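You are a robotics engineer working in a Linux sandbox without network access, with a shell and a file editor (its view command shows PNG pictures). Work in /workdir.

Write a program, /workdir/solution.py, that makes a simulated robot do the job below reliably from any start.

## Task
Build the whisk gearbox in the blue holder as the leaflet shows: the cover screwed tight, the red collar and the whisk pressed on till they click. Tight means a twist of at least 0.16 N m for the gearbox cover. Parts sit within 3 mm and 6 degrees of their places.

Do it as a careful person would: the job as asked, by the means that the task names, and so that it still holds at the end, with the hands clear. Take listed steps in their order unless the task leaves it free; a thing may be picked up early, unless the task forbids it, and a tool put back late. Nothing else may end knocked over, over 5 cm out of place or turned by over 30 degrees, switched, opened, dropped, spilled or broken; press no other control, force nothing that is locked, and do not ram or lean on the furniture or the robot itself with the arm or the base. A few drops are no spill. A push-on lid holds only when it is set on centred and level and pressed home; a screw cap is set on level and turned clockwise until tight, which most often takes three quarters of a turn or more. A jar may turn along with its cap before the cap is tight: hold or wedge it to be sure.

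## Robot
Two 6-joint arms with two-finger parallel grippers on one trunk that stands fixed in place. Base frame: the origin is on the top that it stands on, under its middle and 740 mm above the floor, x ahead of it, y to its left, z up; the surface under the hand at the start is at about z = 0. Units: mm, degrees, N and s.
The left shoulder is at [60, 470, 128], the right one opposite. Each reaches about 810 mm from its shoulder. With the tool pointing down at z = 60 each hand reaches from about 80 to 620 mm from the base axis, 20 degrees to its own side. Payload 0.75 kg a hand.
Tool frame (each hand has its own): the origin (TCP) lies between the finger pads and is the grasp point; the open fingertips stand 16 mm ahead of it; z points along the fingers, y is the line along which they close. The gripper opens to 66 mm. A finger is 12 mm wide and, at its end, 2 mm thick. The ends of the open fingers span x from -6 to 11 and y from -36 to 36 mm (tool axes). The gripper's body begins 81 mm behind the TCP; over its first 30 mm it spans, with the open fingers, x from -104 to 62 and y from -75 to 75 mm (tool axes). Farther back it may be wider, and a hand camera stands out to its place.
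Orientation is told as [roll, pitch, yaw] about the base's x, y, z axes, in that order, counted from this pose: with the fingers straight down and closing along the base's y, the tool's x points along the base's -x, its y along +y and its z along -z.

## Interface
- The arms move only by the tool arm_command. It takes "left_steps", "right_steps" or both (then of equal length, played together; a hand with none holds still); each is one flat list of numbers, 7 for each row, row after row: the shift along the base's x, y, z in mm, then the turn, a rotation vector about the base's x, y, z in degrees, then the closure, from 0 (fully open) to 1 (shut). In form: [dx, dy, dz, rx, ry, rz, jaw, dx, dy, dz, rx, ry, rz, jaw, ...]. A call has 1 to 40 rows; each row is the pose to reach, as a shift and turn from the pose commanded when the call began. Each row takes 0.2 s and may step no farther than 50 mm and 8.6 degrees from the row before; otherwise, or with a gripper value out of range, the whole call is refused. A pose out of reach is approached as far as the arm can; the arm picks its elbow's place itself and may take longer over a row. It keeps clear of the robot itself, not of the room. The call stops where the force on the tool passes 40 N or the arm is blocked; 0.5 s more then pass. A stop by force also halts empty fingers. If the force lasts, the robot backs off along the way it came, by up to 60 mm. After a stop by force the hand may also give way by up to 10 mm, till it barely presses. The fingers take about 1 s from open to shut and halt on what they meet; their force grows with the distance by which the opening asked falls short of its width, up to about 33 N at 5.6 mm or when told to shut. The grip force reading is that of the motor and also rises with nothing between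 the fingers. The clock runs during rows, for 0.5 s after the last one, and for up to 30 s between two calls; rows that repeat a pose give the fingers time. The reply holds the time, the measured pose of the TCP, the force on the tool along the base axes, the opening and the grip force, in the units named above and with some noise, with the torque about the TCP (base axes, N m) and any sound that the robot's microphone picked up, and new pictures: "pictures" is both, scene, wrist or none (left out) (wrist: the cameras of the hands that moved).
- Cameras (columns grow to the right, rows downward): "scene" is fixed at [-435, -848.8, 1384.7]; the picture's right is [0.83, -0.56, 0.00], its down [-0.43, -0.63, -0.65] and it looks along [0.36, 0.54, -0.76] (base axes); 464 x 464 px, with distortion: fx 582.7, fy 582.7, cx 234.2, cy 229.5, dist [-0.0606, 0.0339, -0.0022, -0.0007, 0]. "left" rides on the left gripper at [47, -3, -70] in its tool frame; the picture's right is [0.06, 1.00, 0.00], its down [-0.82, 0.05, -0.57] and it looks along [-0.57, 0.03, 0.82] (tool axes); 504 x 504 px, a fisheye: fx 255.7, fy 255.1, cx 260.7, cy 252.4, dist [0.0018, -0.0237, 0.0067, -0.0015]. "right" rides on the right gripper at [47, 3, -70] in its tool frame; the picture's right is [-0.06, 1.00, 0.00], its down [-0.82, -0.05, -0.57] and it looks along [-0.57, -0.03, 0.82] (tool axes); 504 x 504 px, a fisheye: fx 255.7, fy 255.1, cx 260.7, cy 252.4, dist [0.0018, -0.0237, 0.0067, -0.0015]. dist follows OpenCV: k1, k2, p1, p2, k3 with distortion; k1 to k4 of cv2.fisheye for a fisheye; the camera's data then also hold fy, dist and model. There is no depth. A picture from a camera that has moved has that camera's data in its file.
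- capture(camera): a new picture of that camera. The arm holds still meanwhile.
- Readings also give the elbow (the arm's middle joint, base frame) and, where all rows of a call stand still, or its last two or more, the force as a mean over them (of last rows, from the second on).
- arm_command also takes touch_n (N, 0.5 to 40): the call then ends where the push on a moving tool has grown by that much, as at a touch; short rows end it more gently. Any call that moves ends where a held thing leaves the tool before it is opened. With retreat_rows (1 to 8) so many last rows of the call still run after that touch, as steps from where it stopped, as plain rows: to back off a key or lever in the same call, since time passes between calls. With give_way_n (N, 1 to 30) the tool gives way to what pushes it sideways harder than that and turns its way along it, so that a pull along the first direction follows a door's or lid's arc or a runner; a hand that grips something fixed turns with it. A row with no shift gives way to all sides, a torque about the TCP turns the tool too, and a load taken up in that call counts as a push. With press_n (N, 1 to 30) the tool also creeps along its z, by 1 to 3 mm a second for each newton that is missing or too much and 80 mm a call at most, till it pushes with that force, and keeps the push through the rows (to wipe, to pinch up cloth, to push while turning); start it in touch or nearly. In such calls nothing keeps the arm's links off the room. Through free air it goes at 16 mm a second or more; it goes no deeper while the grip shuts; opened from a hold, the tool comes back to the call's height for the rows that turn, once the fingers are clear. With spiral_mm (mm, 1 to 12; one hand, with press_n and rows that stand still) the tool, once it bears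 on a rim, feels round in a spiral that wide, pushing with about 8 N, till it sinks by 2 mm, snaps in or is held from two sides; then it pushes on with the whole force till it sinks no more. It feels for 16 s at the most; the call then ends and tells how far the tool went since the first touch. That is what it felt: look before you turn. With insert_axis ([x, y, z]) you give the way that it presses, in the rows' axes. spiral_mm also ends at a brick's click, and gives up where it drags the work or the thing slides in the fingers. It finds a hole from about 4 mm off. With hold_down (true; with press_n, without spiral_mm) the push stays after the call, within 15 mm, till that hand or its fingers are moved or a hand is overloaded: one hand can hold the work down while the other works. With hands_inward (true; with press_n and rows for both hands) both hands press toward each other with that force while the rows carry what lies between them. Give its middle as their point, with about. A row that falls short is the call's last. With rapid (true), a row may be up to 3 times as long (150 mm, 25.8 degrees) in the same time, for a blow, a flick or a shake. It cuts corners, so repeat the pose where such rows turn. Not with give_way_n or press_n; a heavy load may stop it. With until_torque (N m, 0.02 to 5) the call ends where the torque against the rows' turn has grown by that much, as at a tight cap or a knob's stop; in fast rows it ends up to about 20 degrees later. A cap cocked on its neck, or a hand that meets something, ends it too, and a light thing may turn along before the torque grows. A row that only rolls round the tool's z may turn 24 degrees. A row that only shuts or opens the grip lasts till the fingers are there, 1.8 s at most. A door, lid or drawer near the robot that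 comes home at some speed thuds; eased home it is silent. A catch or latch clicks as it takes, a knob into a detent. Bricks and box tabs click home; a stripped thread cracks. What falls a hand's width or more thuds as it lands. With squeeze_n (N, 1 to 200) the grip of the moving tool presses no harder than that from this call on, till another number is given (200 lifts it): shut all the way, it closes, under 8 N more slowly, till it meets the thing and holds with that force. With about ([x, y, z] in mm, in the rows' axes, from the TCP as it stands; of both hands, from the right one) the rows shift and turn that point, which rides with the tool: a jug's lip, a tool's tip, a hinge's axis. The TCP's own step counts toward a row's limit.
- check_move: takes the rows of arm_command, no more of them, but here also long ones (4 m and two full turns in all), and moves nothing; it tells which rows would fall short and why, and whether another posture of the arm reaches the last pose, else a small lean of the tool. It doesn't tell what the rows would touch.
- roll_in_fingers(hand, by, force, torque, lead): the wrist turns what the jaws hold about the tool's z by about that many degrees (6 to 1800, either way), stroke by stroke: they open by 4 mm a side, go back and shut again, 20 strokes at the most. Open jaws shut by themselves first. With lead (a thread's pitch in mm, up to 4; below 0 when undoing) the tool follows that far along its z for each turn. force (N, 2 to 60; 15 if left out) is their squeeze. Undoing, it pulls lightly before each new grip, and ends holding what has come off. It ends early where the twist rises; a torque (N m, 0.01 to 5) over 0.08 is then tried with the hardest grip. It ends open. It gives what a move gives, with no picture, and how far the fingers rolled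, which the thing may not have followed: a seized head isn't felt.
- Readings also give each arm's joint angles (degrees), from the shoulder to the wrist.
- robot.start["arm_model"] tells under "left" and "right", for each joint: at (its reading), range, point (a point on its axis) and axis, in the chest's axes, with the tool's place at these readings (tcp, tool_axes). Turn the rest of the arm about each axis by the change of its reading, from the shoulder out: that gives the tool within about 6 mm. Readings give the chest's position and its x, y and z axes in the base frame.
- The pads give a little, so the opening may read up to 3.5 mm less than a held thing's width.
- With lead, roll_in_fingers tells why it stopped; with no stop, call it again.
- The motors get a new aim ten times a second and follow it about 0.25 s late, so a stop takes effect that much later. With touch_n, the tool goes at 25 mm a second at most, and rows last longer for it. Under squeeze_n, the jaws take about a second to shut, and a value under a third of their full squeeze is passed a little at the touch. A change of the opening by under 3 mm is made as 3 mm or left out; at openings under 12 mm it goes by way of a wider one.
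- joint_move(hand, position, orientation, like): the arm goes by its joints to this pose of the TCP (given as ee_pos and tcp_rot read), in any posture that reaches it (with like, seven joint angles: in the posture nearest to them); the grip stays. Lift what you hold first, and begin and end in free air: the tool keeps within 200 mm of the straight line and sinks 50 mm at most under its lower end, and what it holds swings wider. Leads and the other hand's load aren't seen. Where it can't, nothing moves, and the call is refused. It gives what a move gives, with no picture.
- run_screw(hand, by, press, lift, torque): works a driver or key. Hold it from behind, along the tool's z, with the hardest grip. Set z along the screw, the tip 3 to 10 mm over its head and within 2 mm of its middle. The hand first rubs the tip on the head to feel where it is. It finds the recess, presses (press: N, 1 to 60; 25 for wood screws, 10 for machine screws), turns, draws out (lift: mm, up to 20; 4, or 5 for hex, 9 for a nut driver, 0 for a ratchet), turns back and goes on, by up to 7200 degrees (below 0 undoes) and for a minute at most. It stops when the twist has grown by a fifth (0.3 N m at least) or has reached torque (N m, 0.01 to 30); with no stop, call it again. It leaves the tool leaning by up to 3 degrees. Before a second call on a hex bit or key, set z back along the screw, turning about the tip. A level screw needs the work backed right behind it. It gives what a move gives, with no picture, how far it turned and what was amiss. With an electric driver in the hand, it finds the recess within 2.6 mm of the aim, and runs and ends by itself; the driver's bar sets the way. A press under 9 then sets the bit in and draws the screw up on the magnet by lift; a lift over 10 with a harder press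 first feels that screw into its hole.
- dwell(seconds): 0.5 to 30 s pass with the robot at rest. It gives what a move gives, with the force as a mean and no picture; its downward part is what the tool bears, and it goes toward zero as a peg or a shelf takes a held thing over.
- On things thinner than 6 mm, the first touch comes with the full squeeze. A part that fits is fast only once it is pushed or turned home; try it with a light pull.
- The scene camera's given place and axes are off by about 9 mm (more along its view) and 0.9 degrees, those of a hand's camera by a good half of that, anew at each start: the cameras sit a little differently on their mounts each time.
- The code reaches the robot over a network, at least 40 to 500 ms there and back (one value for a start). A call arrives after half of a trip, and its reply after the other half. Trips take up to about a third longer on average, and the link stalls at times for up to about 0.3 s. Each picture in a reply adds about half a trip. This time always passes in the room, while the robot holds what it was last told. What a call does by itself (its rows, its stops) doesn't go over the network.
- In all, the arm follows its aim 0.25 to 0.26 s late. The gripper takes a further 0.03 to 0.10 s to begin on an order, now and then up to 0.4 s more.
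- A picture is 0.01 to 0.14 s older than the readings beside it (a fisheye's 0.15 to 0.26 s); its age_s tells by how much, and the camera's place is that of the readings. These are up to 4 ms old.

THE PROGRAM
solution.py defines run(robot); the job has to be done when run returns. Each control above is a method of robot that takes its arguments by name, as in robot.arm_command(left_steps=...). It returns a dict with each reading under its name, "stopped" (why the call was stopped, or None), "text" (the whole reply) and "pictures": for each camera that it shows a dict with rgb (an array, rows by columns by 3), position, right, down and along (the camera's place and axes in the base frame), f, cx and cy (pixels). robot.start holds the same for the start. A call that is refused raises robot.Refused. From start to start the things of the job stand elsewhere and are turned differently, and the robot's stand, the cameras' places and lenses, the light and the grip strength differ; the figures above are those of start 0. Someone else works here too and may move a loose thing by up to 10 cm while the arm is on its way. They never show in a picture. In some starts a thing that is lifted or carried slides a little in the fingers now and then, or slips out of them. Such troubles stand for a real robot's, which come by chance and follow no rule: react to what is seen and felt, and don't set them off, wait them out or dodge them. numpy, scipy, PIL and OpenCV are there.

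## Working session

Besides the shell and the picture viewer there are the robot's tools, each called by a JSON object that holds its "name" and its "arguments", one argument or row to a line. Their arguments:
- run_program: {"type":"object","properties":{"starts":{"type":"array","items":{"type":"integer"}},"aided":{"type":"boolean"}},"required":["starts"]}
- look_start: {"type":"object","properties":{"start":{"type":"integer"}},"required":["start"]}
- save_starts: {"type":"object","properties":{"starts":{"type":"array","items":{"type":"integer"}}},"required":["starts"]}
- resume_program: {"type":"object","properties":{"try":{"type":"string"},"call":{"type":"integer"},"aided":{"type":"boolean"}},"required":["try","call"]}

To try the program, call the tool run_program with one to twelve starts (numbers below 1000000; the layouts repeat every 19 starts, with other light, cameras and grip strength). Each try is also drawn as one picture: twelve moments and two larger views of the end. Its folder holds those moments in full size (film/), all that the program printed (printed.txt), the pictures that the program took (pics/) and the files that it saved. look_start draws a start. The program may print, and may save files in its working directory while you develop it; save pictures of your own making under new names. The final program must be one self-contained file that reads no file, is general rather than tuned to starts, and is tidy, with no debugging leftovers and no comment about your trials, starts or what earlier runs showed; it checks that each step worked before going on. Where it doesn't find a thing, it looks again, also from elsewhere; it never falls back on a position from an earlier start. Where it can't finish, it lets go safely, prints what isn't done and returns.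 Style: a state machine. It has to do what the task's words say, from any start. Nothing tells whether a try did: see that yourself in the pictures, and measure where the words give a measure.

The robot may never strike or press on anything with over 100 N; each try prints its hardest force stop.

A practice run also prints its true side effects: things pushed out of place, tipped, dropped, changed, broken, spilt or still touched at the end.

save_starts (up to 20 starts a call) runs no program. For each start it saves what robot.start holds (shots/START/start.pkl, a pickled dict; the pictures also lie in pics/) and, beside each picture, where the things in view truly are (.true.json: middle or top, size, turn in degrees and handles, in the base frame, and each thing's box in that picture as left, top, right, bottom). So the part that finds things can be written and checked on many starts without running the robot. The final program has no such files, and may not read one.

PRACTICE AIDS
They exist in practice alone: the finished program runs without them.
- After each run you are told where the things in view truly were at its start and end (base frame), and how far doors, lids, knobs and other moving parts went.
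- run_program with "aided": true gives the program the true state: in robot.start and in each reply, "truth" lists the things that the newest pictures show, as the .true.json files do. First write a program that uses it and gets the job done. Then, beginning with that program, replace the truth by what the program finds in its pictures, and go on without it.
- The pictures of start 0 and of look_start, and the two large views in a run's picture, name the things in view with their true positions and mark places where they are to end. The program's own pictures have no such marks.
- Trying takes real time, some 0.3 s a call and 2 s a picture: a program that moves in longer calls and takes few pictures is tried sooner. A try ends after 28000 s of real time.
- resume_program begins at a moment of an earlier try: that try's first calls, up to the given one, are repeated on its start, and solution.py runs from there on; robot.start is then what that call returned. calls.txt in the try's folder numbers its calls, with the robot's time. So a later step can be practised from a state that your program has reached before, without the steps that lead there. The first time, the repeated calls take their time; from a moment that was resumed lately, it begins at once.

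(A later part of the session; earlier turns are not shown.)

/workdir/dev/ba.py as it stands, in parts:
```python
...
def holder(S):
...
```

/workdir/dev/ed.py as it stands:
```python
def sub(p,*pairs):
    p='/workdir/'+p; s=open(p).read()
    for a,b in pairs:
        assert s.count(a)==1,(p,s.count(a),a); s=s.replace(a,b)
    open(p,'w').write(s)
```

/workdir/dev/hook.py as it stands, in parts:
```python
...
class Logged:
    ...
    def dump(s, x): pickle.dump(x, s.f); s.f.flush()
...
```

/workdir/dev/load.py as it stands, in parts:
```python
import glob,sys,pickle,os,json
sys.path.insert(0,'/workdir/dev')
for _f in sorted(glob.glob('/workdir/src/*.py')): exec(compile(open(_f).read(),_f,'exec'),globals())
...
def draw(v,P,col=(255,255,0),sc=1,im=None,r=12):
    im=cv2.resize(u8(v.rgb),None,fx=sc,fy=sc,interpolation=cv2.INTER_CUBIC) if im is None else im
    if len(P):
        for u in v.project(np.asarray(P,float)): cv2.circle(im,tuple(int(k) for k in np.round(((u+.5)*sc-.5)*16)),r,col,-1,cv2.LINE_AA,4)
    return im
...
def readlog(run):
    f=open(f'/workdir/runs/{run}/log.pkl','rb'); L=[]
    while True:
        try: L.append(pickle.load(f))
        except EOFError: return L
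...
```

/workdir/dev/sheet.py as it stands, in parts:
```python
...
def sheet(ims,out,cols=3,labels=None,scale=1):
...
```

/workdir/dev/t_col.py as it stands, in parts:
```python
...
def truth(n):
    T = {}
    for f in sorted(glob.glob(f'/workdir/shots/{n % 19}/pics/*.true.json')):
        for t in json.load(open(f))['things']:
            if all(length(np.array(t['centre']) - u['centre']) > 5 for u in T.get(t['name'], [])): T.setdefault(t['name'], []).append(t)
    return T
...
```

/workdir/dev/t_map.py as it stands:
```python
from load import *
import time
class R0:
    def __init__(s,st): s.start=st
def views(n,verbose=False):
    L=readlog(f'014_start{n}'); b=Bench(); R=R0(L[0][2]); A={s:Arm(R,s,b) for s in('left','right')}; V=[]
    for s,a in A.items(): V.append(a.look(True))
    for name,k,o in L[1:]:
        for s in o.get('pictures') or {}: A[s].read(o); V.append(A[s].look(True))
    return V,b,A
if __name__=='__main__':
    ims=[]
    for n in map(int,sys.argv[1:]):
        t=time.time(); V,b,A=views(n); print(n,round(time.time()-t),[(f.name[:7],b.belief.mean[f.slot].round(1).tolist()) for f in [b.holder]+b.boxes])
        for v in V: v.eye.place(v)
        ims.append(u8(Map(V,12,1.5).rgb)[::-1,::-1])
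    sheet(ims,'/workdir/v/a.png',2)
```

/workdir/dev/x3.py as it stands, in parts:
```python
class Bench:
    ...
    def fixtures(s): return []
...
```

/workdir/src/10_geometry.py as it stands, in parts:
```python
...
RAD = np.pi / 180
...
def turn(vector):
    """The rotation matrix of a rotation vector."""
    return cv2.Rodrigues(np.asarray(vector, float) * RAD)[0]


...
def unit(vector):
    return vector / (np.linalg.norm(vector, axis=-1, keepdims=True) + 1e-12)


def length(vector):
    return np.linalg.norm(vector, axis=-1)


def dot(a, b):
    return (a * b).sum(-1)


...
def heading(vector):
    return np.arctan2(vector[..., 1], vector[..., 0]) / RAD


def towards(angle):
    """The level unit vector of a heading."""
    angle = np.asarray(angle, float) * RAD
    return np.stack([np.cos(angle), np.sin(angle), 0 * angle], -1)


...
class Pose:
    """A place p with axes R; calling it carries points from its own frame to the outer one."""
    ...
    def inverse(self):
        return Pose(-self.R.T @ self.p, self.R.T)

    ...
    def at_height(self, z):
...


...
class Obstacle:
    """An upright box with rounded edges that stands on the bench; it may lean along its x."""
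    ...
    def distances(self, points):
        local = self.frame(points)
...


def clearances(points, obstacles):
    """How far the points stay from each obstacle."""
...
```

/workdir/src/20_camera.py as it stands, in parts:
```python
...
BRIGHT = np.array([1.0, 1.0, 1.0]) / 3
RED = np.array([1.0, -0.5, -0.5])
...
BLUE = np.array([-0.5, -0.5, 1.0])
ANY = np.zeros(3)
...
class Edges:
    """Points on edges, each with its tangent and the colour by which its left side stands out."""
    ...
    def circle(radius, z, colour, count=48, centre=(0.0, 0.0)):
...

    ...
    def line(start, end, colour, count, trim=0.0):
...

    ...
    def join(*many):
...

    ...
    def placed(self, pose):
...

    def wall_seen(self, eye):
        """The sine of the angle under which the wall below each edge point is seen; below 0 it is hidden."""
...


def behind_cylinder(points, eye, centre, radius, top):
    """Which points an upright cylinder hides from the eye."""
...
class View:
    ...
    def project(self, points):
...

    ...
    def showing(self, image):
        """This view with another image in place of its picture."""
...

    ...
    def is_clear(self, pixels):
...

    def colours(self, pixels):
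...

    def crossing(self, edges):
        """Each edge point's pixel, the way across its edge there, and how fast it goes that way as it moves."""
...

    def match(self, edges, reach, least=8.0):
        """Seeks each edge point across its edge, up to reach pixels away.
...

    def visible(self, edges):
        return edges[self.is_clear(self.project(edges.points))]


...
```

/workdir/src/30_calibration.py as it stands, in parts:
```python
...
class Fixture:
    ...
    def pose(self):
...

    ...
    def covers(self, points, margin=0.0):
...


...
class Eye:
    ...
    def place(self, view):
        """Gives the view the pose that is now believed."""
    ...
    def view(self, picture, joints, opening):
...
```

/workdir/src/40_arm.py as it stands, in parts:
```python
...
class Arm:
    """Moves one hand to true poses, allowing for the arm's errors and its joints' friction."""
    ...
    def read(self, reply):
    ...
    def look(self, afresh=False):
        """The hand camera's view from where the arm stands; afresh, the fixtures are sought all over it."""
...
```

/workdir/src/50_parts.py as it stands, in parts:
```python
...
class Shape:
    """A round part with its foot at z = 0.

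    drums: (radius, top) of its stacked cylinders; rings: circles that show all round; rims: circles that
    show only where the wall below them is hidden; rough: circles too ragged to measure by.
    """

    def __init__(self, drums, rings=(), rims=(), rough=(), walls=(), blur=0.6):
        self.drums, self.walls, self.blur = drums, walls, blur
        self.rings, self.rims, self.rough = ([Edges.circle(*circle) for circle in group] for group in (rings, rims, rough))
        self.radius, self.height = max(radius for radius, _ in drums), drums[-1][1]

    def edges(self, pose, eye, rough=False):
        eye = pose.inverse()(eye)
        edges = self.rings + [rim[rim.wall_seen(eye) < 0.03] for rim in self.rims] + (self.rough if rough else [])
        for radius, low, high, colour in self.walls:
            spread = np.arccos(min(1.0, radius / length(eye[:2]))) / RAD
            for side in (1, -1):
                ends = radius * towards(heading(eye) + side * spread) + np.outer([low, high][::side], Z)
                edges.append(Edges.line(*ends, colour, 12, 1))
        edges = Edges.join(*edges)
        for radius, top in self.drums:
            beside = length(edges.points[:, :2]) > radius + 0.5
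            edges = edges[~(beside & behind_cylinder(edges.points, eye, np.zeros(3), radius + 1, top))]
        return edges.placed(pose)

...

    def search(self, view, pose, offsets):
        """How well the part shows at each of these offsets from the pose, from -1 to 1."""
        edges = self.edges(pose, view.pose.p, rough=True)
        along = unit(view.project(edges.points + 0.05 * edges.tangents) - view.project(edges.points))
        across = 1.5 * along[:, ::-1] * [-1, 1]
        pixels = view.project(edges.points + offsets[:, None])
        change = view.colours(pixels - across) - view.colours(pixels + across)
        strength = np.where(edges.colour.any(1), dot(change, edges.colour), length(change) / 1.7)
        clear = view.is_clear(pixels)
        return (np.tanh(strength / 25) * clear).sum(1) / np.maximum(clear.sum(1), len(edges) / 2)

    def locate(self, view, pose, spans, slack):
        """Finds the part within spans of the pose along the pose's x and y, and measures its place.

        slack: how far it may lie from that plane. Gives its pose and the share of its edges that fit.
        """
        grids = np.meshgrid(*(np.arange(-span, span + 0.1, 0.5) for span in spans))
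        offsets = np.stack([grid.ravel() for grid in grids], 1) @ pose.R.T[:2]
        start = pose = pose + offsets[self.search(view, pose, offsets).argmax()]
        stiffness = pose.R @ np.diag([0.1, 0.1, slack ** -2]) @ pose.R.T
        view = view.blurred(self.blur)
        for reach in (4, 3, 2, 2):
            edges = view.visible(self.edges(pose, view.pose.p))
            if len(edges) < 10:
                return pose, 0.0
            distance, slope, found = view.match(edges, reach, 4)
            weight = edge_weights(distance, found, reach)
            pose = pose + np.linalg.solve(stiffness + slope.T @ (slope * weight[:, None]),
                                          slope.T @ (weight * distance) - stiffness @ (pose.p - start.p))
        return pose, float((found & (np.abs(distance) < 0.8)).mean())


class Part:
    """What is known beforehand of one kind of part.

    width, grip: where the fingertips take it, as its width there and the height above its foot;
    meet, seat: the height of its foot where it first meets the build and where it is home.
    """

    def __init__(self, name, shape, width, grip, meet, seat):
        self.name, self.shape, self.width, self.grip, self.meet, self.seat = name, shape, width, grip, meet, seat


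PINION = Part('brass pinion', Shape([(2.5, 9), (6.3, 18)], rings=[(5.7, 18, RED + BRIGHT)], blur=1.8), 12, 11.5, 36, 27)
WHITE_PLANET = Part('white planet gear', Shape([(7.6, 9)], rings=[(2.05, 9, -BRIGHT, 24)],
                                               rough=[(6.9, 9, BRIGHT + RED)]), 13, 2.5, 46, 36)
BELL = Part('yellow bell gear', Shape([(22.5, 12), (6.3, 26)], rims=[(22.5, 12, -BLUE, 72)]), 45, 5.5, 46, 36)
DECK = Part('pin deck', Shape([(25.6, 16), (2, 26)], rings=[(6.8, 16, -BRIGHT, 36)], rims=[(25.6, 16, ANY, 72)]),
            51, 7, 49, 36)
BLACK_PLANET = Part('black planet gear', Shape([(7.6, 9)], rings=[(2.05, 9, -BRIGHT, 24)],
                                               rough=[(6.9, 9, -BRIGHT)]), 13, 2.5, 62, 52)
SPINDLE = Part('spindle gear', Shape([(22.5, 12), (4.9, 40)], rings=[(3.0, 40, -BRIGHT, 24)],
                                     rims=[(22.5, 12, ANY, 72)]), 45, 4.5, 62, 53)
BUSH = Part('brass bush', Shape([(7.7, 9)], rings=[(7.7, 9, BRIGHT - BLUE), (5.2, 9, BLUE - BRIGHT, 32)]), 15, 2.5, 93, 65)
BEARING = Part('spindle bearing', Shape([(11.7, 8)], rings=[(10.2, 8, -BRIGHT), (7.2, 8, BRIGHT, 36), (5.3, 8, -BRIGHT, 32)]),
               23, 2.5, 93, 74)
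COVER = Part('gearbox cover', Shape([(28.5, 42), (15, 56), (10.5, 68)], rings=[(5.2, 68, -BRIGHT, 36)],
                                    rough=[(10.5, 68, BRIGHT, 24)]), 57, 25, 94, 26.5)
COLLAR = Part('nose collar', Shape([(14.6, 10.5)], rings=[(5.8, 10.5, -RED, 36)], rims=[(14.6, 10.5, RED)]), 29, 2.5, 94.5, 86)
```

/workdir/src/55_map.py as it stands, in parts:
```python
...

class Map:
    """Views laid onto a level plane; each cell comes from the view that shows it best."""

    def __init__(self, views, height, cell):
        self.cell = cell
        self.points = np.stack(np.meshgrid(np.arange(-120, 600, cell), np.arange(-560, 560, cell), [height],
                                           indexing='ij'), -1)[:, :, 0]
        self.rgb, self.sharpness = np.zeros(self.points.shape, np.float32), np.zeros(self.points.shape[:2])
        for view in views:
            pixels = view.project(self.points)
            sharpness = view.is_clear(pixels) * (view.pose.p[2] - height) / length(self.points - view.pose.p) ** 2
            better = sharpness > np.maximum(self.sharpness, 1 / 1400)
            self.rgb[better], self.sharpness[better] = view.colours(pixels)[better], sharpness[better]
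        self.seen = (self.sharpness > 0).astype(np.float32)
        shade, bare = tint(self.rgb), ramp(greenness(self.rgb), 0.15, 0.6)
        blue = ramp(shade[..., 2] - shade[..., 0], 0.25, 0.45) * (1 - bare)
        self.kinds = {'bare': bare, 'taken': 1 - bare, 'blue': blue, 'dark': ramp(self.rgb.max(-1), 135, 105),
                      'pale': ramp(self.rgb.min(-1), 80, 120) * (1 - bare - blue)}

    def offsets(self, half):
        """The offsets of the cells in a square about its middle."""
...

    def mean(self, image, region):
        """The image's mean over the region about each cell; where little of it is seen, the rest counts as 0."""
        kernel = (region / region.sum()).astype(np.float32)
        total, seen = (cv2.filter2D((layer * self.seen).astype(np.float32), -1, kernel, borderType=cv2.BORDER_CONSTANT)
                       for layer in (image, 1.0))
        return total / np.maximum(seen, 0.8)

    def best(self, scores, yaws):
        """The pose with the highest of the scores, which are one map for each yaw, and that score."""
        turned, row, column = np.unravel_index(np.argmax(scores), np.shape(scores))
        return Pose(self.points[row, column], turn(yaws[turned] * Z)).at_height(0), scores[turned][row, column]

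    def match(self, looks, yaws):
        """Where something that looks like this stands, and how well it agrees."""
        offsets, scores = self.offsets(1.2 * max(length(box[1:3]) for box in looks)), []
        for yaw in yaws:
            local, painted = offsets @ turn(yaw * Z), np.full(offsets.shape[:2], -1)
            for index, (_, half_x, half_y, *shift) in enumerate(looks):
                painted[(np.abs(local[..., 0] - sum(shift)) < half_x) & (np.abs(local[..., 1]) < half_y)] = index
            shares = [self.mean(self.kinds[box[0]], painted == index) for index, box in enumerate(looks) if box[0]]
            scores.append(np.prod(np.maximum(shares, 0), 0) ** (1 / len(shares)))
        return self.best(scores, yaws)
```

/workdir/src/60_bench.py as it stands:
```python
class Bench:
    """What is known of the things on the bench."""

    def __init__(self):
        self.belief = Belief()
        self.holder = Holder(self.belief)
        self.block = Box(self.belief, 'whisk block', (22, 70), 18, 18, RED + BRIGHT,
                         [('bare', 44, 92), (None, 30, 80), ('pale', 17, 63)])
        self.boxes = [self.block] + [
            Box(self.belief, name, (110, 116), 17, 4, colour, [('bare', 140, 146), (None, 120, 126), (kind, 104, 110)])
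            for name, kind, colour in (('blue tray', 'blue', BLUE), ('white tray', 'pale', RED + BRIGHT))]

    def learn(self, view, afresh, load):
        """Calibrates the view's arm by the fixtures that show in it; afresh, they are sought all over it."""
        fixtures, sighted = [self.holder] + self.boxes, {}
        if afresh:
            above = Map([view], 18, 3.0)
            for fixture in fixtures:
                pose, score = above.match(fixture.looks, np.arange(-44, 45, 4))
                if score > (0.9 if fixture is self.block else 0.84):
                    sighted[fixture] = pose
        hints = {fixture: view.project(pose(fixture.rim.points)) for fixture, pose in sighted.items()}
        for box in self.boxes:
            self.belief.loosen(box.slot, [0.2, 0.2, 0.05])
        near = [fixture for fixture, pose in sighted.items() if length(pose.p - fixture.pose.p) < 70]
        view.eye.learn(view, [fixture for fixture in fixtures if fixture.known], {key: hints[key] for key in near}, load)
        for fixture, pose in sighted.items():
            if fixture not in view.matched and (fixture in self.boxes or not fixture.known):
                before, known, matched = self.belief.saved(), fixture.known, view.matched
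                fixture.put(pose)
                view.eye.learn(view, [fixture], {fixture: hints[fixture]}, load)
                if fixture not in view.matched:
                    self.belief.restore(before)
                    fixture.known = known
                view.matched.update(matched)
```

View /workdir/v/a.png

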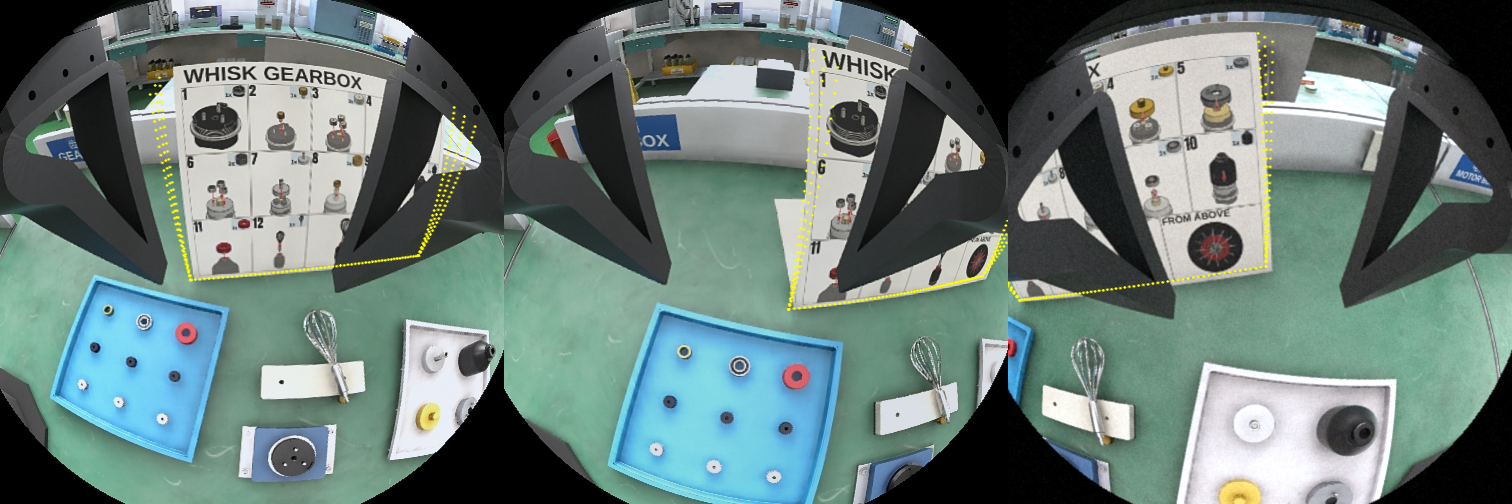

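```bash
cd /workdir; python - <<'E'
import sys; sys.path.insert(0,'dev')
from ed import sub
s=open('src/50_parts.py').read()
a=s.index('class Part:')
s=s[:a]+'''class Part:
    """What is known beforehand of one kind of part.

    width, grip: where the fingertips take it, as its width there and the height above its foot;
    meet, seat: the height of its foot where it first meets the build and where it is home.
    """

    def __init__(self, name, shape, width, grip, meet, seat):
        self.name, self.shape, self.width, self.grip, self.meet, self.seat = name, shape, width, grip, meet, seat


PINION = Part('brass pinion', Shape(
    [(2.5, 9), (6.3, 18)], (0, 5.7, 18, (0.2, -0.55, 5.1)),
    rings=[(5.7, 18, RED + BRIGHT)], blur=1.8), 12, 13.5, 36, 27)
WHITE_PLANET = Part('white planet gear', Shape(
    [(7.6, 9)], (2.8, 6.8, 9, (0, 0.03, 5.5)),
    rings=[(2.05, 9, -BRIGHT, 24)], rough=[(6.9, 9, BRIGHT + RED)]), 13, 2.5, 46, 36)
BELL = Part('yellow bell gear', Shape(
    [(22.5, 12), (6.3, 26)], (9, 22.5, 12, (0.1, -0.6, 5.35)),
    rims=[(22.5, 12, -BLUE, 72)]), 45, 5.5, 46, 36)
DECK = Part('pin deck', Shape(
    [(25.6, 16)], (9, 25.6, 16, (0, 0.04, 5.2)),
    rings=[(6.8, 16, -BRIGHT, 36)], rims=[(25.6, 16, ANY, 72)]), 51, 7, 52, 36)
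BLACK_PLANET = Part('black planet gear', Shape(
    [(7.6, 9)], (2.8, 6.8, 9, (-0.08, 0.15, 4.25)),
    rings=[(2.05, 9, -BRIGHT, 24)], rough=[(6.9, 9, -BRIGHT)]), 13, 2.5, 62, 52)
SPINDLE = Part('spindle gear', Shape(
    [(22.5, 12), (4.9, 40)], (9, 22.5, 12, (0, 0.04, 5.45)),
    rings=[(3.0, 40, -BRIGHT, 24)], rims=[(22.5, 12, ANY, 72)]), 45, 4.5, 62, 53)
BUSH = Part('brass bush', Shape(
    [(7.7, 9)], (5.2, 7.7, 9, (0, -0.25, 5.15)),
    rings=[(7.7, 9, BRIGHT - BLUE), (5.2, 9, BLUE - BRIGHT, 32)]), 15, 2.5, 93, 65)
BEARING = Part('spindle bearing', Shape(
    [(11.7, 8)], (5.5, 11.2, 8, (-0.03, 0.06, 5.0)),
    rings=[(10.2, 8, -BRIGHT), (7.2, 8, BRIGHT, 36), (5.3, 8, -BRIGHT, 32)]), 23, 2.5, 93, 74)
COVER = Part('gearbox cover', Shape(
    [(28.5, 42), (15, 56), (10.5, 68)], (0, 28.5, 36, (0.02, 0.03, 4.2)),
    rings=[(5.2, 68, -BRIGHT, 36)], rough=[(10.5, 68, BRIGHT, 24)], walls=[(28.5, 2, 40, -BRIGHT)]), 57, 25, 52, 30)
COLLAR = Part('nose collar', Shape(
    [(14.6, 10.5)], (6.5, 14.6, 10.5, (0.95, 0.08, 4.5)),
    rings=[(5.8, 10.5, -RED, 36)], rims=[(14.6, 10.5, RED)]), 29, 2.5, 94.5, 86)
'''
open('src/50_parts.py','w').write(s)
sub('src/50_parts.py',('''    drums: (radius, top) of its stacked cylinders; rings: circles that show all round; rims: circles that
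    show only where the wall below them is hidden; rough: circles too ragged to measure by.
''','''    drums: radius and top of its stacked cylinders; face: inner and outer radius, height and shade of its main face;
    rings: circles that show all round; rims: circles that show only where the wall below them is hidden;
    rough: circles too ragged to measure by; walls: radius, bottom, top and colour of sides that show against the bench.
'''),("def __init__(self, drums, rings=(), rims=(), rough=(), walls=(), blur=0.6):\n        self.drums, self.walls, self.blur = drums, walls, blur","def __init__(self, drums, face, rings=(), rims=(), rough=(), walls=(), blur=0.6):\n        self.drums, self.face, self.walls, self.blur = drums, face, walls, blur"),
('''    def search(self, view, pose, offsets):''','''    def obstacles(self, pose):
        return [Obstacle(pose, pose.p[2] + top, radius=radius) for radius, top in self.drums]

    def likeness(self, rgb):
        """How like the main face these colours are, from 0 to 1."""
        red, green, blue = np.moveaxis(np.log(rgb + 8), -1, 0)
        shade = np.array(self.face[3])
        spread = 0.13 + 0.3 * length(shade[:2])
        return np.exp(-0.5 * (((red - green - shade[0]) ** 2 + (blue - green - shade[1]) ** 2) / spread ** 2
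                              + ((green - shade[2]) / 0.45) ** 2))

    def candidates(self, views, count):
        """Places where the part may stand, going by its main face alone."""
        inner, outer, height, _ = self.face
        above = Map(views, height + 3, 1.5 if outer < 20 else 2.5)
        radius = length(above.offsets(outer))
        face = above.mean(self.likeness(above.rgb), (radius >= inner) & (radius <= outer - 0.6))
        return above.peaks(face * above.along(Edges.circle(outer, 0, ANY)), count, outer)

    def presence(self, view, pose):
        """How well the part's edges and colour show at this pose, from 0 to 1."""
        inner, outer, height, _ = self.face
        pixels = view.project(pose(Edges.circle((inner + outer) / 2, height, ANY, 24).points))
        likeness = np.sort(self.likeness(view.colours(pixels[None])[0]) * view.is_clear(pixels))
        return float(np.sqrt(likeness[8:].mean()) * self.search(view, pose, np.zeros((1, 3)))[0])

    def search(self, view, pose, offsets):'''))
sub('src/55_map.py',('''    def best(self, scores, yaws):
        """The pose with the highest of the scores, which are one map for each yaw, and that score."""
        turned, row, column = np.unravel_index(np.argmax(scores), np.shape(scores))
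        return Pose(self.points[row, column], turn(yaws[turned] * Z)).at_height(0), scores[turned][row, column]
''','''    def along(self, edges):
        """How much of these edges shows, either way round, about each cell."""
        if self.grain is None:
            self.grain = grain(self.rgb) * cv2.erode(self.seen, np.ones((5, 5)))[..., None]
        cells = np.round(edges.points[:, :2] / self.cell).astype(int)
        half = np.abs(cells).max()
        kernel = np.zeros((2 * half + 1, 2 * half + 1, 3), np.float32)
        np.add.at(kernel, tuple((cells + half).T), grain_weights(edges.tangents[:, :2]) / len(edges))
        return sum(cv2.filter2D(self.grain[..., k], -1, kernel[..., k], borderType=cv2.BORDER_CONSTANT) for k in range(3))

    def peaks(self, score, count, apart):
        """The cells with the highest scores, each at least so far from a higher one."""
        score, cells = score.copy(), []
        for _ in range(count):
            cells.append(np.unravel_index(score.argmax(), score.shape))
            cv2.circle(score, tuple(map(int, cells[-1][::-1])), int(apart / self.cell), -1, -1)
        return [self.points[cell] for cell in cells]
'''),("        return self.best(scores, yaws)\n","""        turned, row, column = np.unravel_index(np.argmax(scores), np.shape(scores))
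        return Pose(self.points[row, column], turn(yaws[turned] * Z)).at_height(0), scores[turned][row, column]
"""),("        self.cell = cell\n","        self.cell, self.grain = cell, None\n"),
("class Map:",'''def grain(rgb):
    """The products of an image's slopes down and across, scaled to reach 1 on any clear edge."""
    down, across = (cv2.Sobel(np.log(rgb + 30), cv2.CV_32F, k, 1 - k) for k in (0, 1))
    products = np.stack([dot(down, down), dot(down, across), dot(across, across)], -1)
    return products / (products[..., :1] + products[..., 2:] + 0.3)


def grain_weights(tangents):
    """Weights for grain that reward an edge along these tangents, given down and across, and punish one athwart."""
    down, across = np.moveaxis(unit(tangents), -1, 0)
    return np.stack([across ** 2 - down ** 2 / 2, -3 * down * across, down ** 2 - across ** 2 / 2], -1)


class Map:'''))
E
git mv 2>/dev/null; mv src/55_map.py src/45_map.py
cat > src/55_whisk.py <<'E'
class Whisk:
    """The whisk; its z runs from the tip of the shank to the top of the balloon."""

    PROFILE = np.array([[0, 12, 12, 17, 17, 57, 57, 75, 95, 105, 114, 123, 131, 137, 139],
                        [2.5, 2.5, 4.75, 4.75, 6.75, 6.75, 4, 9.5, 17.5, 20.5, 21.5, 19.5, 14.5, 7, 1]])
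    HANDLE_TOP, BALANCE, LENGTH = 57.0, 65.0, 139.0

    def __init__(self):
        along = np.arange(60, 136, 4.0)
        wires = np.array([self.radii(along)[:, None] * towards(angle) + along[:, None] * Z for angle in range(0, 360, 36)])
        self.wires = Edges(wires.reshape(-1, 3), unit(np.gradient(wires, axis=1)).reshape(-1, 3), ANY)

    def radii(self, along):
        return np.interp(along, *self.PROFILE)

    def hull(self, pose):
        return pose(np.vstack([Edges.circle(radius + 1, z, ANY, 8).points for z, radius in self.PROFILE.T]))

    def obstacles(self, pose):
        along = np.arange(0, 132, 6.0)
        return [Obstacle(Pose(point), point[2] + radius, radius=radius + 1)
                for point, radius in zip(pose(np.outer(along, Z)), self.radii(along + 3))]

    def lying(self, place, direction, heights):
        """The pose in which it rests with its balance point over the place; heights gives what lies below."""
        along = np.arange(0.5, self.LENGTH, 1.0)
        under = heights(place + np.outer(along - self.BALANCE, towards(direction))) + self.radii(along)
        rises = np.arange(-14, 14.1, 0.25)
        balance = (under - np.outer(np.sin(rises * RAD), along - self.BALANCE)).max(1)
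        axes = turn(direction * Z) @ turn((90 - rises[balance.argmin()]) * Y)
        return Pose([place[0], place[1], balance.min()], axes) + -self.BALANCE * axes[:, 2]

    def sides(self, pose, eye):
        """The outline of the handle, its neck and the shank."""
        side = unit(np.cross(pose.inverse()(eye), Z))
        return Edges.join(*(Edges.line(*(sign * radius * side + np.outer([low, high][::sign], Z)), ANY, count, 1)
                            for radius, low, high, count in ((2.5, 0, 12, 8), (4.75, 12, 17, 3), (6.75, 17, 57, 16))
                            for sign in (1, -1))).placed(pose)

    def candidates(self, views, count):
        """Places and directions in which it may lie, going by the run of its wires."""
        above, directions = Map(views, 20, 2.0), np.arange(0, 360, 8)
        wires = self.wires[self.wires.points[:, 0] > -1]
        scores = np.array([above.along(wires.placed(self.lying(np.zeros(3), direction, lambda points: 0)))
                           for direction in directions])
        places = above.peaks(scores.max(0), count, 20)
        return [(place, directions[scores[:, (above.points == place).all(-1)].argmax()]) for place in places]

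    def presence(self, view, pose):
        """How well the wires and the handle show at this pose, or None where little of them is in sight."""
        if not hasattr(view, 'grain'):
            view.grain = view.showing(cv2.GaussianBlur(grain(view.smooth), (0, 0), 1.2))
        shares = []
        for edges in (self.wires.placed(pose), self.sides(pose, view.pose.p)):
            pixels = view.project(edges.points)
            clear = view.is_clear(pixels)
            if clear.mean() < 0.6:
                return None
            tangents = (view.project(edges.points + 0.05 * edges.tangents) - pixels)[:, ::-1]
            shares.append(dot(view.grain.colours(pixels[None])[0], grain_weights(tangents))[clear].mean())
        return 0.65 * shares[0] + 0.35 * shares[1]
E
cat >> src/60_bench.py <<'E'

    def heights(self, points):
        """The height of what lies under these points, loose things left out."""
        heights = np.zeros(np.shape(points)[:-1])
        for fixture in self.boxes + [self.holder]:
            if fixture is self.holder:
                heights[(np.abs(fixture.pose.inverse()(points)[..., :2]) < fixture.PLATE).all(-1)] = fixture.PLATE_TOP
            heights[fixture.covers(points)] = fixture.top
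            heights[fixture.covers(points, -6)] = fixture.floor
        return heights
E
cd dev; cat > t_find.py <<'E'
from t_col import *
import time
S=pickle.load(open('/tmp/survey.pkl','rb')); W=Whisk(); ims=[]
def best_views(V,hull): 
    c=hull.mean(0); ok=[v for v in V if v.is_clear(v.project(hull)).mean()>.7]
    return sorted(ok,key=lambda v:length(c-v.pose.p)**2/(v.pose.p[2]-c[2]))
R={}
for n,(V,b) in S.items():
    T=truth(n); t0=time.time()
    for part in (PINION,WHITE_PLANET,BLACK_PLANET,BELL,DECK,SPINDLE,BUSH,BEARING,COVER,COLLAR):
        tr=[np.array(t['centre'][:2]) for t in T[part.name]]; res=[]
        for k,c in enumerate(part.shape.candidates(V,10)):
            P=Pose([c[0],c[1],b.heights(c)]); vs=best_views(V,part.shape.hull(P))[:2]; sc=[]
            for v in vs:
                p,q=part.shape.locate(v,P,(5,5),.1); sc.append(part.shape.presence(v,p))
            res.append((np.mean(sc) if sc else 0,min(length(t-c[:2]) for t in tr)<15,k,c[:2].astype(int).tolist()))
        good=sorted([r for r in res if r[1]],reverse=True)[:len(tr)]; bad=max(r for r in res if not r[1])
        R.setdefault(part.name,[]).append(f"{good[-1][0]:.2f}#{good[-1][2]}/{bad[0]:.2f}" if len(good)==len(tr) else f"MISS/{bad[0]:.2f}")
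        if len(good)<len(tr) or bad[0]>good[-1][0]-.15: print(n,part.name,bad)
    t1=time.time(); res=[]
    for c,d in W.candidates(V,8):
        P=W.lying(c,d,b.heights); sc=[W.presence(v,P) for v in best_views(V,W.hull(P))[:3]]; sc=[s for s in sc if s is not None]
        res.append((round(float(np.mean(sc)),2) if sc else 0,P([0,0,69.5]).astype(int).tolist(),int(d)))
    print(n,T['wire whisk'][0]['centre'],sorted(res,reverse=True)[:3],round(t1-t0),round(time.time()-t1))
for k,r in R.items(): print(k[:8],*r)
E
python t_find.py
```

```text
0 spindle gear (np.float64(0.6328859878364277), np.False_, 5, [300, -275])
0 [388.0, -29.0, 23.0] [(0.41, [400, 265, 24], 272), (0.39, [249, -319, 24], 32), (0.37, [291, 345, 18], 184)] 5 2
1 spindle gear (np.float64(0.6968392734540043), np.False_, 2, [317, -402])
1 [291.0, -158.0, 15.0] [(0.45, [293, -154, 14], 184), (0.4, [346, -308, 24], 256), (0.38, [248, -170, 22], 0)] 5 2
2 [358.0, 39.0, 15.0] [(0.45, [326, -359, 18], 8), (0.34, [368, 22, 14], 104), (0.3, [354, -1, 14], 88)] 5 2
3 [299.0, 115.0, 15.0] [(0.52, [291, 115, 14], 120), (0.42, [356, 317, 24], 272), (0.41, [360, 285, 24], 272)] 5 2
4 spindle gear (np.float64(0.6915210158570402), np.False_, 1, [247, -72])
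4 [284.0, -37.0, 24.0] [(0.49, [282, -38, 23], 16), (0.43, [196, -378, 18], 352), (0.37, [241, 118, 23], 168)] 5 2
5 pin deck (np.float64(0.5494924447067636), np.False_, 0, [275, -210])
5 [347.0, -44.0, 24.0] [(0.49, [348, -40, 24], 136), (0.38, [344, -15, 23], 112), (0.38, [314, -266, 24], 248)] 5 2
6 spindle gear (np.float64(0.5513104219438821), np.False_, 0, [200, -345])
6 [175.0, -121.0, 15.0] [(0.41, [289, -388, 23], 184), (0.38, [338, -270, 24], 272), (0.37, [342, -294, 24], 272)] 5 2
7 spindle gear (np.float64(0.6880835945743503), np.False_, 6, [92, -265])
7 [126.0, 12.0, 15.0] [(0.44, [408, 201, 27], 280), (0.43, [293, -317, 23], 232), (0.42, [412, 221, 27], 272)] 5 2
8 spindle gear (np.float64(0.6919019928609645), np.False_, 8, [257, -457])
8 [21.0, -205.0, 15.0] [(0.48, [318, -460, 18], 16), (0.43, [420, -366, 18], 280), (0.41, [379, 197, 24], 264)] 5 2
9 spindle gear (np.float64(0.6721413459333148), np.False_, 3, [337, 70])
9 [401.0, 27.0, 23.0] [(0.44, [334, 378, 18], 344), (0.37, [265, -277, 25], 240), (0.36, [290, 390, 23], 344)] 5 2
brass pi 0.93#0/0.38 0.85#4/0.19 0.86#2/0.41 0.95#7/0.69 0.66#5/0.34 0.94#2/0.50 0.84#5/0.37 0.98#0/0.37 0.95#2/0.53 0.99#0/0.35
white pl 0.95#2/0.58 0.87#0/0.61 0.95#2/0.66 0.95#0/0.54 0.97#1/0.60 0.94#2/0.56 0.92#2/0.63 0.98#2/0.61 0.98#1/0.58 0.98#1/0.55
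black pl 0.79#1/0.39 0.64#2/0.41 0.73#0/0.42 0.64#3/0.44 0.65#1/0.45 0.59#0/0.39 0.59#1/0.41 0.74#2/0.33 0.62#1/0.42 0.68#3/0.43
yellow b 0.98#0/0.13 0.90#0/0.03 0.97#0/0.09 0.91#0/0.12 0.96#0/0.12 0.96#0/0.20 0.93#0/0.09 0.97#0/0.04 0.96#0/0.08 0.95#0/0.10
pin deck 0.77#1/0.54 0.86#0/0.42 0.87#0/0.52 0.87#0/0.56 0.79#0/0.60 0.63#6/0.55 0.81#0/0.51 0.73#2/0.47 0.89#0/0.49 0.75#1/0.51
spindle  0.77#0/0.63 0.57#0/0.70 0.89#0/0.56 0.80#0/0.64 0.77#0/0.69 0.86#0/0.63 0.56#1/0.55 0.68#1/0.69 0.78#0/0.69 0.59#5/0.67
brass bu 0.94#0/0.47 0.94#0/0.49 0.93#0/0.34 0.91#0/0.54 0.90#0/0.41 0.98#0/0.53 0.90#0/0.41 0.97#0/0.52 0.93#0/0.52 0.88#0/0.47
spindle  0.88#0/0.25 0.91#0/0.22 0.81#0/0.28 0.83#0/0.27 0.67#0/0.26 0.82#0/0.23 0.73#0/0.20 0.83#0/0.26 0.83#0/0.31 0.76#0/0.26
gearbox  0.78#0/0.34 0.66#0/0.25 0.72#0/0.32 0.69#0/0.24 0.60#0/0.31 0.61#0/0.35 0.69#0/0.31 0.63#0/0.32 0.66#0/0.31 0.70#0/0.26
nose col 0.99#0/0.28 0.96#0/0.42 0.96#0/0.45 0.92#0/0.34 0.91#0/0.32 0.96#0/0.41 0.99#0/0.29 0.97#0/0.24 1.00#0/0.40 0.99#0/0.27
```

```bash
cd /workdir; python - <<'E'
import sys; sys.path.insert(0,'dev')
from ed import sub
s=open('src/50_parts.py').read()
a=s.index('    def edges(self, pose'); b=s.index('    def hull(')
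s=s[:a]+'''    def groups(self, pose, eye, rough):
        """The edges that show from the eye, feature by feature."""
        eye = pose.inverse()(eye)
        groups = self.rings + [rim[rim.wall_seen(eye) < 0.03] for rim in self.rims] + (self.rough if rough else [])
        for radius, low, high, colour in self.walls:
            spread = np.arccos(min(1.0, radius / length(eye[:2]))) / RAD
            if spread > 60:
                groups.append(Edges.join(*(
                    Edges.line(*(radius * towards(heading(eye) + side * spread) + np.outer([low, high][::side], Z)),
                               colour, 12, 1) for side in (1, -1))))
        for radius, top in self.drums:
            groups = [edges[(length(edges.points[:, :2]) < radius + 0.5)
                            | ~behind_cylinder(edges.points, eye, np.zeros(3), radius + 1, top)] for edges in groups]
        return [edges.placed(pose) for edges in groups if len(edges)]

'''+s[b:]
a=s.index('    def candidates('); b=s.index('    def locate(')
s=s[:a]+'''    def candidates(self, views, heights, obstacles):
        """Poses in which the part may stand, going by its main face alone."""
        inner, outer, height, _ = self.face
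        above = Map(views, height + 3, 1.5 if outer < 20 else 2.5)
        radius = length(above.offsets(outer))
        score = above.mean(self.likeness(above.rgb), (radius >= inner) & (radius <= outer - 0.6))
        score *= above.along(Edges.circle(outer, 0, ANY))
        poses = [Pose([*place[:2], heights(place)]) for place in above.peaks(score, 24, outer)]
        return [pose for pose in poses if clearances(self.hull(pose + 4 * Z), obstacles).min() > -4.5][:8]

    def presence(self, view, pose):
        """How well the part's edges and colour show at this pose, from 0 to 1."""
        inner, outer, height, _ = self.face
        pixels = view.project(pose(Edges.circle((inner + outer) / 2, height, ANY, 24).points))
        likeness = np.sort(self.likeness(view.colours(pixels[None])[0]) * view.is_clear(pixels))[8:].mean()
        shares = [view.contrast(edges, np.zeros((1, 3)))[0] for edges in self.groups(pose, view.pose.p, True)]
        return float(np.sqrt(likeness) * np.prod(np.maximum(shares, 0.02)) ** (1 / len(shares)))

'''+s[b:]
s=s.replace("start = pose = pose + offsets[self.search(view, pose, offsets).argmax()]","start = pose = pose + offsets[sum(view.contrast(edges, offsets) for edges in self.groups(pose, view.pose.p, True)).argmax()]")
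s=s.replace("edges = view.visible(self.edges(pose, view.pose.p))","edges = view.visible(Edges.join(*self.groups(pose, view.pose.p, False)))")
s=s.replace("rims=[(22.5, 12, ANY, 72)]), 45, 4.5","rims=[(22.5, 12, ANY, 72)], walls=[(4.9, 14, 38, -BRIGHT)]), 45, 4.5")
open('src/50_parts.py','w').write(s)
sub('src/20_camera.py',('''    def visible(self, edges):''','''    def contrast(self, edges, offsets):
        """How well the edges show when shifted by each of the offsets, from -1 to 1."""
        along = 1.5 * self.crossing(edges)[1][:, ::-1] * [1, -1]
        across, pixels = along[:, ::-1] * [-1, 1], self.project(edges.points + offsets[:, None])
        change, drift = (self.colours(pixels - way) - self.colours(pixels + way) for way in (across, along))
        strength = np.where(edges.colour.any(1), dot(change, edges.colour), length(change) - 1.5 * length(drift))
        clear = self.is_clear(pixels)
        return (np.tanh(strength / 25) * clear).sum(1) / np.maximum(clear.sum(1), len(edges) / 2)

    def visible(self, edges):'''))
sub('src/55_whisk.py',('''    def candidates(self, views, count):
        """Places and directions in which it may lie, going by the run of its wires."""
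        above, directions = Map(views, 20, 2.0), np.arange(0, 360, 8)
''','''    def candidates(self, views, heights, obstacles):
        """Poses in which it may lie, going by the run of its wires."""
        above, directions = Map(views, 20, 2.0), np.arange(0, 360, 8)
        for obstacle in obstacles:
            above.seen *= obstacle.distances(above.points * [1, 1, 0]) > 4
'''),('''        places = above.peaks(scores.max(0), count, 20)
        return [(place, directions[scores[:, (above.points == place).all(-1)].argmax()]) for place in places]
''','''        return [self.lying(place, directions[scores[:, (above.points == place).all(-1)].argmax()] + flip, heights)
                for place in above.peaks(scores.max(0), 6, 20) for flip in (0,)]
'''),("for flip in (0,)]","]"),(" + flip, heights)",", heights)"))
sub('src/55_whisk.py',("6, 20) ]","6, 20)]"))
sub('src/60_bench.py',('''            for name, kind, colour in (('blue tray', 'blue', BLUE), ('white tray', 'pale', RED + BRIGHT))]
''','''            for name, kind, colour in (('blue tray', 'blue', BLUE), ('white tray', 'pale', RED + BRIGHT))]
        self.robot = [Obstacle(Pose([-10, 0, 0]), 600, radius=55)]
        self.robot += [Obstacle(Pose([60, side * 470, 0]), top, radius=radius) for side in (1, -1)
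                       for radius, top in ((105, 30), (85, 190))]
        self.leaflet = []
        self.loose, self.built, self.refuted = [], [], []
'''),("score > (0.9 if fixture is self.block else 0.84)","score > 0.84"),("                if fixture not in view.matched:\n","                if view.matched.get(fixture, (0, 0))[1] < 25:\n"),
("class Bench:",'''class Thing:
    """A part and where it is."""

    def __init__(self, part, pose):
        self.part, self.pose = part, pose


class Bench:'''))
E
cat >> src/55_whisk.py <<'E'


WHISK = Part('wire whisk', Whisk(), 13.5, 37, 93, 81)
E
cat >> src/60_bench.py <<'E'

    def obstacles(self, *but):
        """Everything known to stand on the bench, but for these things and fixtures."""
        obstacles = self.robot + self.leaflet
        for fixture in [self.holder] + self.boxes:
            obstacles += fixture.obstacles() if fixture.known and fixture not in but else []
        for thing in self.loose + self.built:
            obstacles += thing.part.shape.obstacles(thing.pose) if thing not in but else []
        return obstacles

    def find_leaflet(self, views):
        """The leaflet is what leans back behind a long straight foot."""
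        above = Map(views, 0, 3.0)
        above.seen *= above.points[..., 0] > self.holder.pose.p[0] + 60
        pose, score = above.match([('bare', 8, 205, -14), ('taken', 25, 205, 28)], np.arange(-30, 31, 2), 0.3)
        self.leaflet = [Obstacle(pose + 100 * pose.R[:, 0], 270, (105, 225), lean=0.6)] if score > 0.6 else []
        return pose, score

    def find(self, part, views, count):
        """Seeks up to count loose parts of this kind in the views, in place of those known before."""
        self.loose = [thing for thing in self.loose if thing.part is not part]
        shape, found = part.shape, []
        poses = shape.candidates(views, self.heights, self.obstacles(self.block) if part is WHISK else self.obstacles())
        if part is WHISK and self.block.known:
            poses += [Pose(self.block.pose([0, y, 7])) for y in (-42.5, 42.5)]
        for pose in poses:
            hull = shape.hull(pose)
            showing = [view for view in views if view.is_clear(view.project(hull)).mean() > 0.7]
            showing.sort(key=lambda view: length(pose.p - view.pose.p) ** 2 / (view.pose.p[2] - pose.p[2]))
            fits = [pose if part is WHISK else shape.locate(view, pose, (5, 5), 0.1)[0] for view in showing[:3]]
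            scores = sorted(shape.presence(view, fit) for view, fit in zip(showing, fits))[-2:]
            if scores and not any(old.part is part and length(old.pose.p - fits[0].p) < 8 for old in self.refuted):
                found.append((np.mean(scores), fits[0]))
        found.sort(key=lambda pair: -pair[0])
        self.last_found = found
        for score, pose in found:
            others = [thing.pose.p for thing in self.loose if thing.part is part]
            if score > 0.3 and len(others) < count and all(length(pose.p - place) > 10 for place in others):
                self.loose.append(Thing(part, pose))
E
python - <<'E'
import sys; sys.path.insert(0,'/workdir/dev')
from ed import sub
sub('src/45_map.py',("def mean(self, image, region):","def mean(self, image, region, least=0.8):"),("np.maximum(seen, 0.8)","np.maximum(seen, least)"),("def match(self, looks, yaws):","def match(self, looks, yaws, least=0.8):"),("painted == index) for","painted == index, least) for"),("where little of it is seen, the rest counts as 0","the unseen counts as 0 where less than least is seen"))
sub('src/55_whisk.py',("or None where little of them is in sight","from 0 to 1"),("            if clear.mean() < 0.6:\n                return None\n",""),("grain_weights(tangents))[clear].mean())","grain_weights(tangents)) @ clear / max(clear.sum(), 0.6 * len(clear)))"))
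E
cd dev; cat > t_find.py <<'E'
from t_col import *
import time
if not os.path.exists('/tmp/s2.pkl') or len(sys.argv)>1:
    S={}
    for n in range(10):
        V,b,A=views(n)
        for v in V: v.eye.place(v)
        for v in V: v.eye=None; v.matched={}
        S[n]=(V,b)
    pickle.dump(S,open('/tmp/s2.pkl','wb'))
S=pickle.load(open('/tmp/s2.pkl','rb')); R={}
for n,(V,b) in S.items():
    T=truth(n); t0=time.time(); p,sc=b.find_leaflet(V); 
    for part in (COVER,BELL,COLLAR,BEARING,BUSH,PINION,DECK,SPINDLE,WHITE_PLANET,BLACK_PLANET,WHISK):
        tr=[np.array(t['centre'][:2]) for t in T[part.name]]; b.find(part,V,len(tr))
        res=[(s,min(length(t-P([0,0,69.5*(part is WHISK)])[:2]) for t in tr)<(30 if part is WHISK else 15),P.p.astype(int).tolist()) for s,P in b.last_found]
        good=[r for r in res if r[1]][:len(tr)]; bad=max([r for r in res if not r[1]],default=(0,))
        R.setdefault(part.name,[]).append(f"{good[-1][0]:.2f}/{bad[0]:.2f}" if len(good)==len(tr) else f"MISS/{bad[0]:.2f}")
        if len(good)<len(tr) or bad[0]>good[-1][0]-.1: print(n,part.name,bad)
    print(n,b.block.known,'leaflet',p.p,round(heading(p.R[:,0])),round(sc,2),round(time.time()-t0))
for k,r in R.items(): print(k[:8],*r)
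E
python t_find.py 1
```

```text
0 pin deck (np.float64(0.5947361036771037), np.False_, [210, -168, 3])
0 True leaflet [510.  79.   0.] -4 1.0 8
1 gearbox cover (np.float64(0.21769555252632164), np.False_, [202, -43, 20])
1 True leaflet [477. -80.   0.] 10 1.0 8
2 wire whisk (np.float64(0.31590157020272763), np.False_, [351, -70, 4])
2 True leaflet [489. -17.   0.] -4 1.0 8
3 True leaflet [465. -23.   0.] -6 1.0 8
4 gearbox cover (np.float64(0.21596015210652655), np.False_, [144, 10, 20])
4 True leaflet [420. -59.   0.] 8 1.0 8
5 gearbox cover (np.float64(0.20777132732361886), np.False_, [243, 3, 20])
5 pin deck (np.float64(0.523911024316962), np.False_, [275, -204, 3])
5 wire whisk (np.float64(0.3768523364813333), np.False_, [254, 62, 30])
5 True leaflet [519.  16.   0.] -6 1.0 7
6 gearbox cover (np.float64(0.28465289728209847), np.False_, [202, -35, 19])
6 True leaflet [444.   7.   0.] 10 1.0 8
7 gearbox cover (np.float64(0.2114831256377368), np.False_, [239, 5, 20])
7 True leaflet [459.  10.   0.] 6 0.95 8
8 True leaflet [ 504. -152.    0.] -4 1.0 8
9 wire whisk (np.float64(0.3530359914350959), np.False_, [425, 8, 13])
9 True leaflet [507. -17.   0.] 4 1.0 8
gearbox  0.65/0.25 0.26/0.22 0.52/0.21 0.43/0.21 0.25/0.22 0.25/0.21 0.29/0.28 0.27/0.21 0.25/0.14 0.47/0.27
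yellow b 0.98/0.13 0.90/0.04 0.98/0.10 0.91/0.15 0.97/0.12 0.97/0.21 0.95/0.09 0.97/0.05 0.97/0.12 0.95/0.55
nose col 1.00/0.23 0.96/0.41 0.96/0.44 0.96/0.33 0.91/0.33 0.98/0.37 0.99/0.29 0.97/0.22 1.00/0.41 0.99/0.23
spindle  0.87/0.19 0.91/0.17 0.80/0.21 0.82/0.17 0.52/0.16 0.83/0.18 0.78/0.13 0.83/0.19 0.82/0.21 0.72/0.17
brass bu 0.94/0.48 0.94/0.50 0.93/0.27 0.91/0.55 0.90/0.35 0.98/0.54 0.94/0.50 0.97/0.53 0.93/0.53 0.88/0.47
brass pi 0.93/0.00 0.92/0.13 0.87/0.09 0.95/0.33 0.67/0.26 0.94/0.40 0.84/0.27 0.98/0.21 0.95/0.00 0.99/0.38
pin deck 0.65/0.59 0.87/0.27 0.83/0.48 0.87/0.51 0.74/0.45 0.53/0.52 0.76/0.50 0.75/0.44 0.86/0.35 0.67/0.56
spindle  0.83/0.21 0.55/0.24 0.93/0.18 0.80/0.51 0.72/0.41 0.86/0.39 0.73/0.53 0.75/0.41 0.86/0.27 0.64/0.44
white pl 0.95/0.58 0.87/0.57 0.95/0.69 0.95/0.54 0.98/0.62 0.94/0.58 0.95/0.60 0.99/0.63 0.99/0.61 0.98/0.52
black pl 0.81/0.45 0.60/0.46 0.75/0.44 0.68/0.50 0.69/0.40 0.75/0.44 0.66/0.43 0.77/0.39 0.65/0.45 0.70/0.52
wire whi 0.55/0.24 0.44/0.32 0.39/0.32 0.53/0.31 0.50/0.26 0.41/0.38 0.48/0.24 0.35/0.20 0.44/0.28 MISS/0.35
```

```bash
cd /workdir/dev; cat > t_cov.py <<'E'
from t_col import *
import re
def allviews(run,upto=10**6,afresh=10,only=None):
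    L=readlog(run); b=Bench(); R=R0(L[0][2]); A={s:Arm(R,s,b) for s in('left','right')}; V={}
    for s,a in A.items(): a.look(True)
    for i,(name,k,o) in enumerate(L[:upto]):
        if not i or 'refused' in o: continue
        if 'left_ee_pos' in o:
            for a in A.values(): a.read(o)
        for s in o.get('pictures') or {}:
            if i<afresh or only is None or i in only: A[s].picture=o['pictures'][s]; V[i]=A[s].look(i<afresh)
    return V,b,A
def crop(v,P,marks,h=80,sc=2):
    c=np.clip(v.project(P).astype(int),h,504-h); im=draw(v,marks,(255,0,0),sc,r=10)
    return im[(c[1]-h)*sc:(c[1]+h)*sc,(c[0]-h)*sc:(c[0]+h)*sc][::-1,::-1]
if __name__=='__main__':
    out=open('/workdir/runs/013_start5/out.txt').read(); calls={m.group(1):int(m.group(2)) for m in re.finditer(r'===== (.*) call (\d+)',out)}
    parts=(SPINDLE,BUSH,BEARING,COVER,COLLAR); only=[calls[p.name]+k for p in parts for k in (1,2)]
    V,b,A=allviews('013_start5',only=only); T=truth(5); ims=[]
    for k in (1,2):
      for p in parts:
        v=V[[i for i in V if i>calls[p.name]][k-1]]; P,q=p.shape.locate(v,Pose([*T[p.name][0]['centre'][:2],4]),(12,12),.1)
        print(p.name,q,p.shape.presence(v,P),[round(float(v.contrast(e,np.zeros((1,3)))[0]),2) for e in p.shape.groups(P,v.pose.p,True)])
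        h=150 if p is COVER else 75
        ims.append(crop(v,P.p+p.shape.height/2*Z,Edges.join(*p.shape.groups(P,v.pose.p,True)).points if k==2 else [],h,150//h))
    sheet(ims,'/workdir/v/a.png',5)
E
python t_cov.py
```

```text
spindle gear 0.5729166666666666 0.7782443939061977 [1.0, 0.49, 1.0]
brass bush 1.0 0.4489032507828632 [1.0, 1.0]
spindle bearing 1.0 0.4664163889139961 [1.0, 1.0, 1.0]
gearbox cover 0.3888888888888889 0.0983365541101985 [0.55, -0.1]
nose collar 0.8939393939393939 0.9874630043614244 [1.0, 1.0]
spindle gear 0.6966292134831461 0.7989806096288953 [0.96, 0.55, 0.99]
brass bush 0.875 0.4749666218224607 [1.0, 1.0]
spindle bearing 0.9913793103448276 0.42504628183221715 [1.0, 1.0, 1.0]
gearbox cover 0.3055555555555556 0.08353861932656277 [0.44, -0.0]
nose collar 0.8181818181818182 0.9756150519003132 [1.0, 1.0]
```

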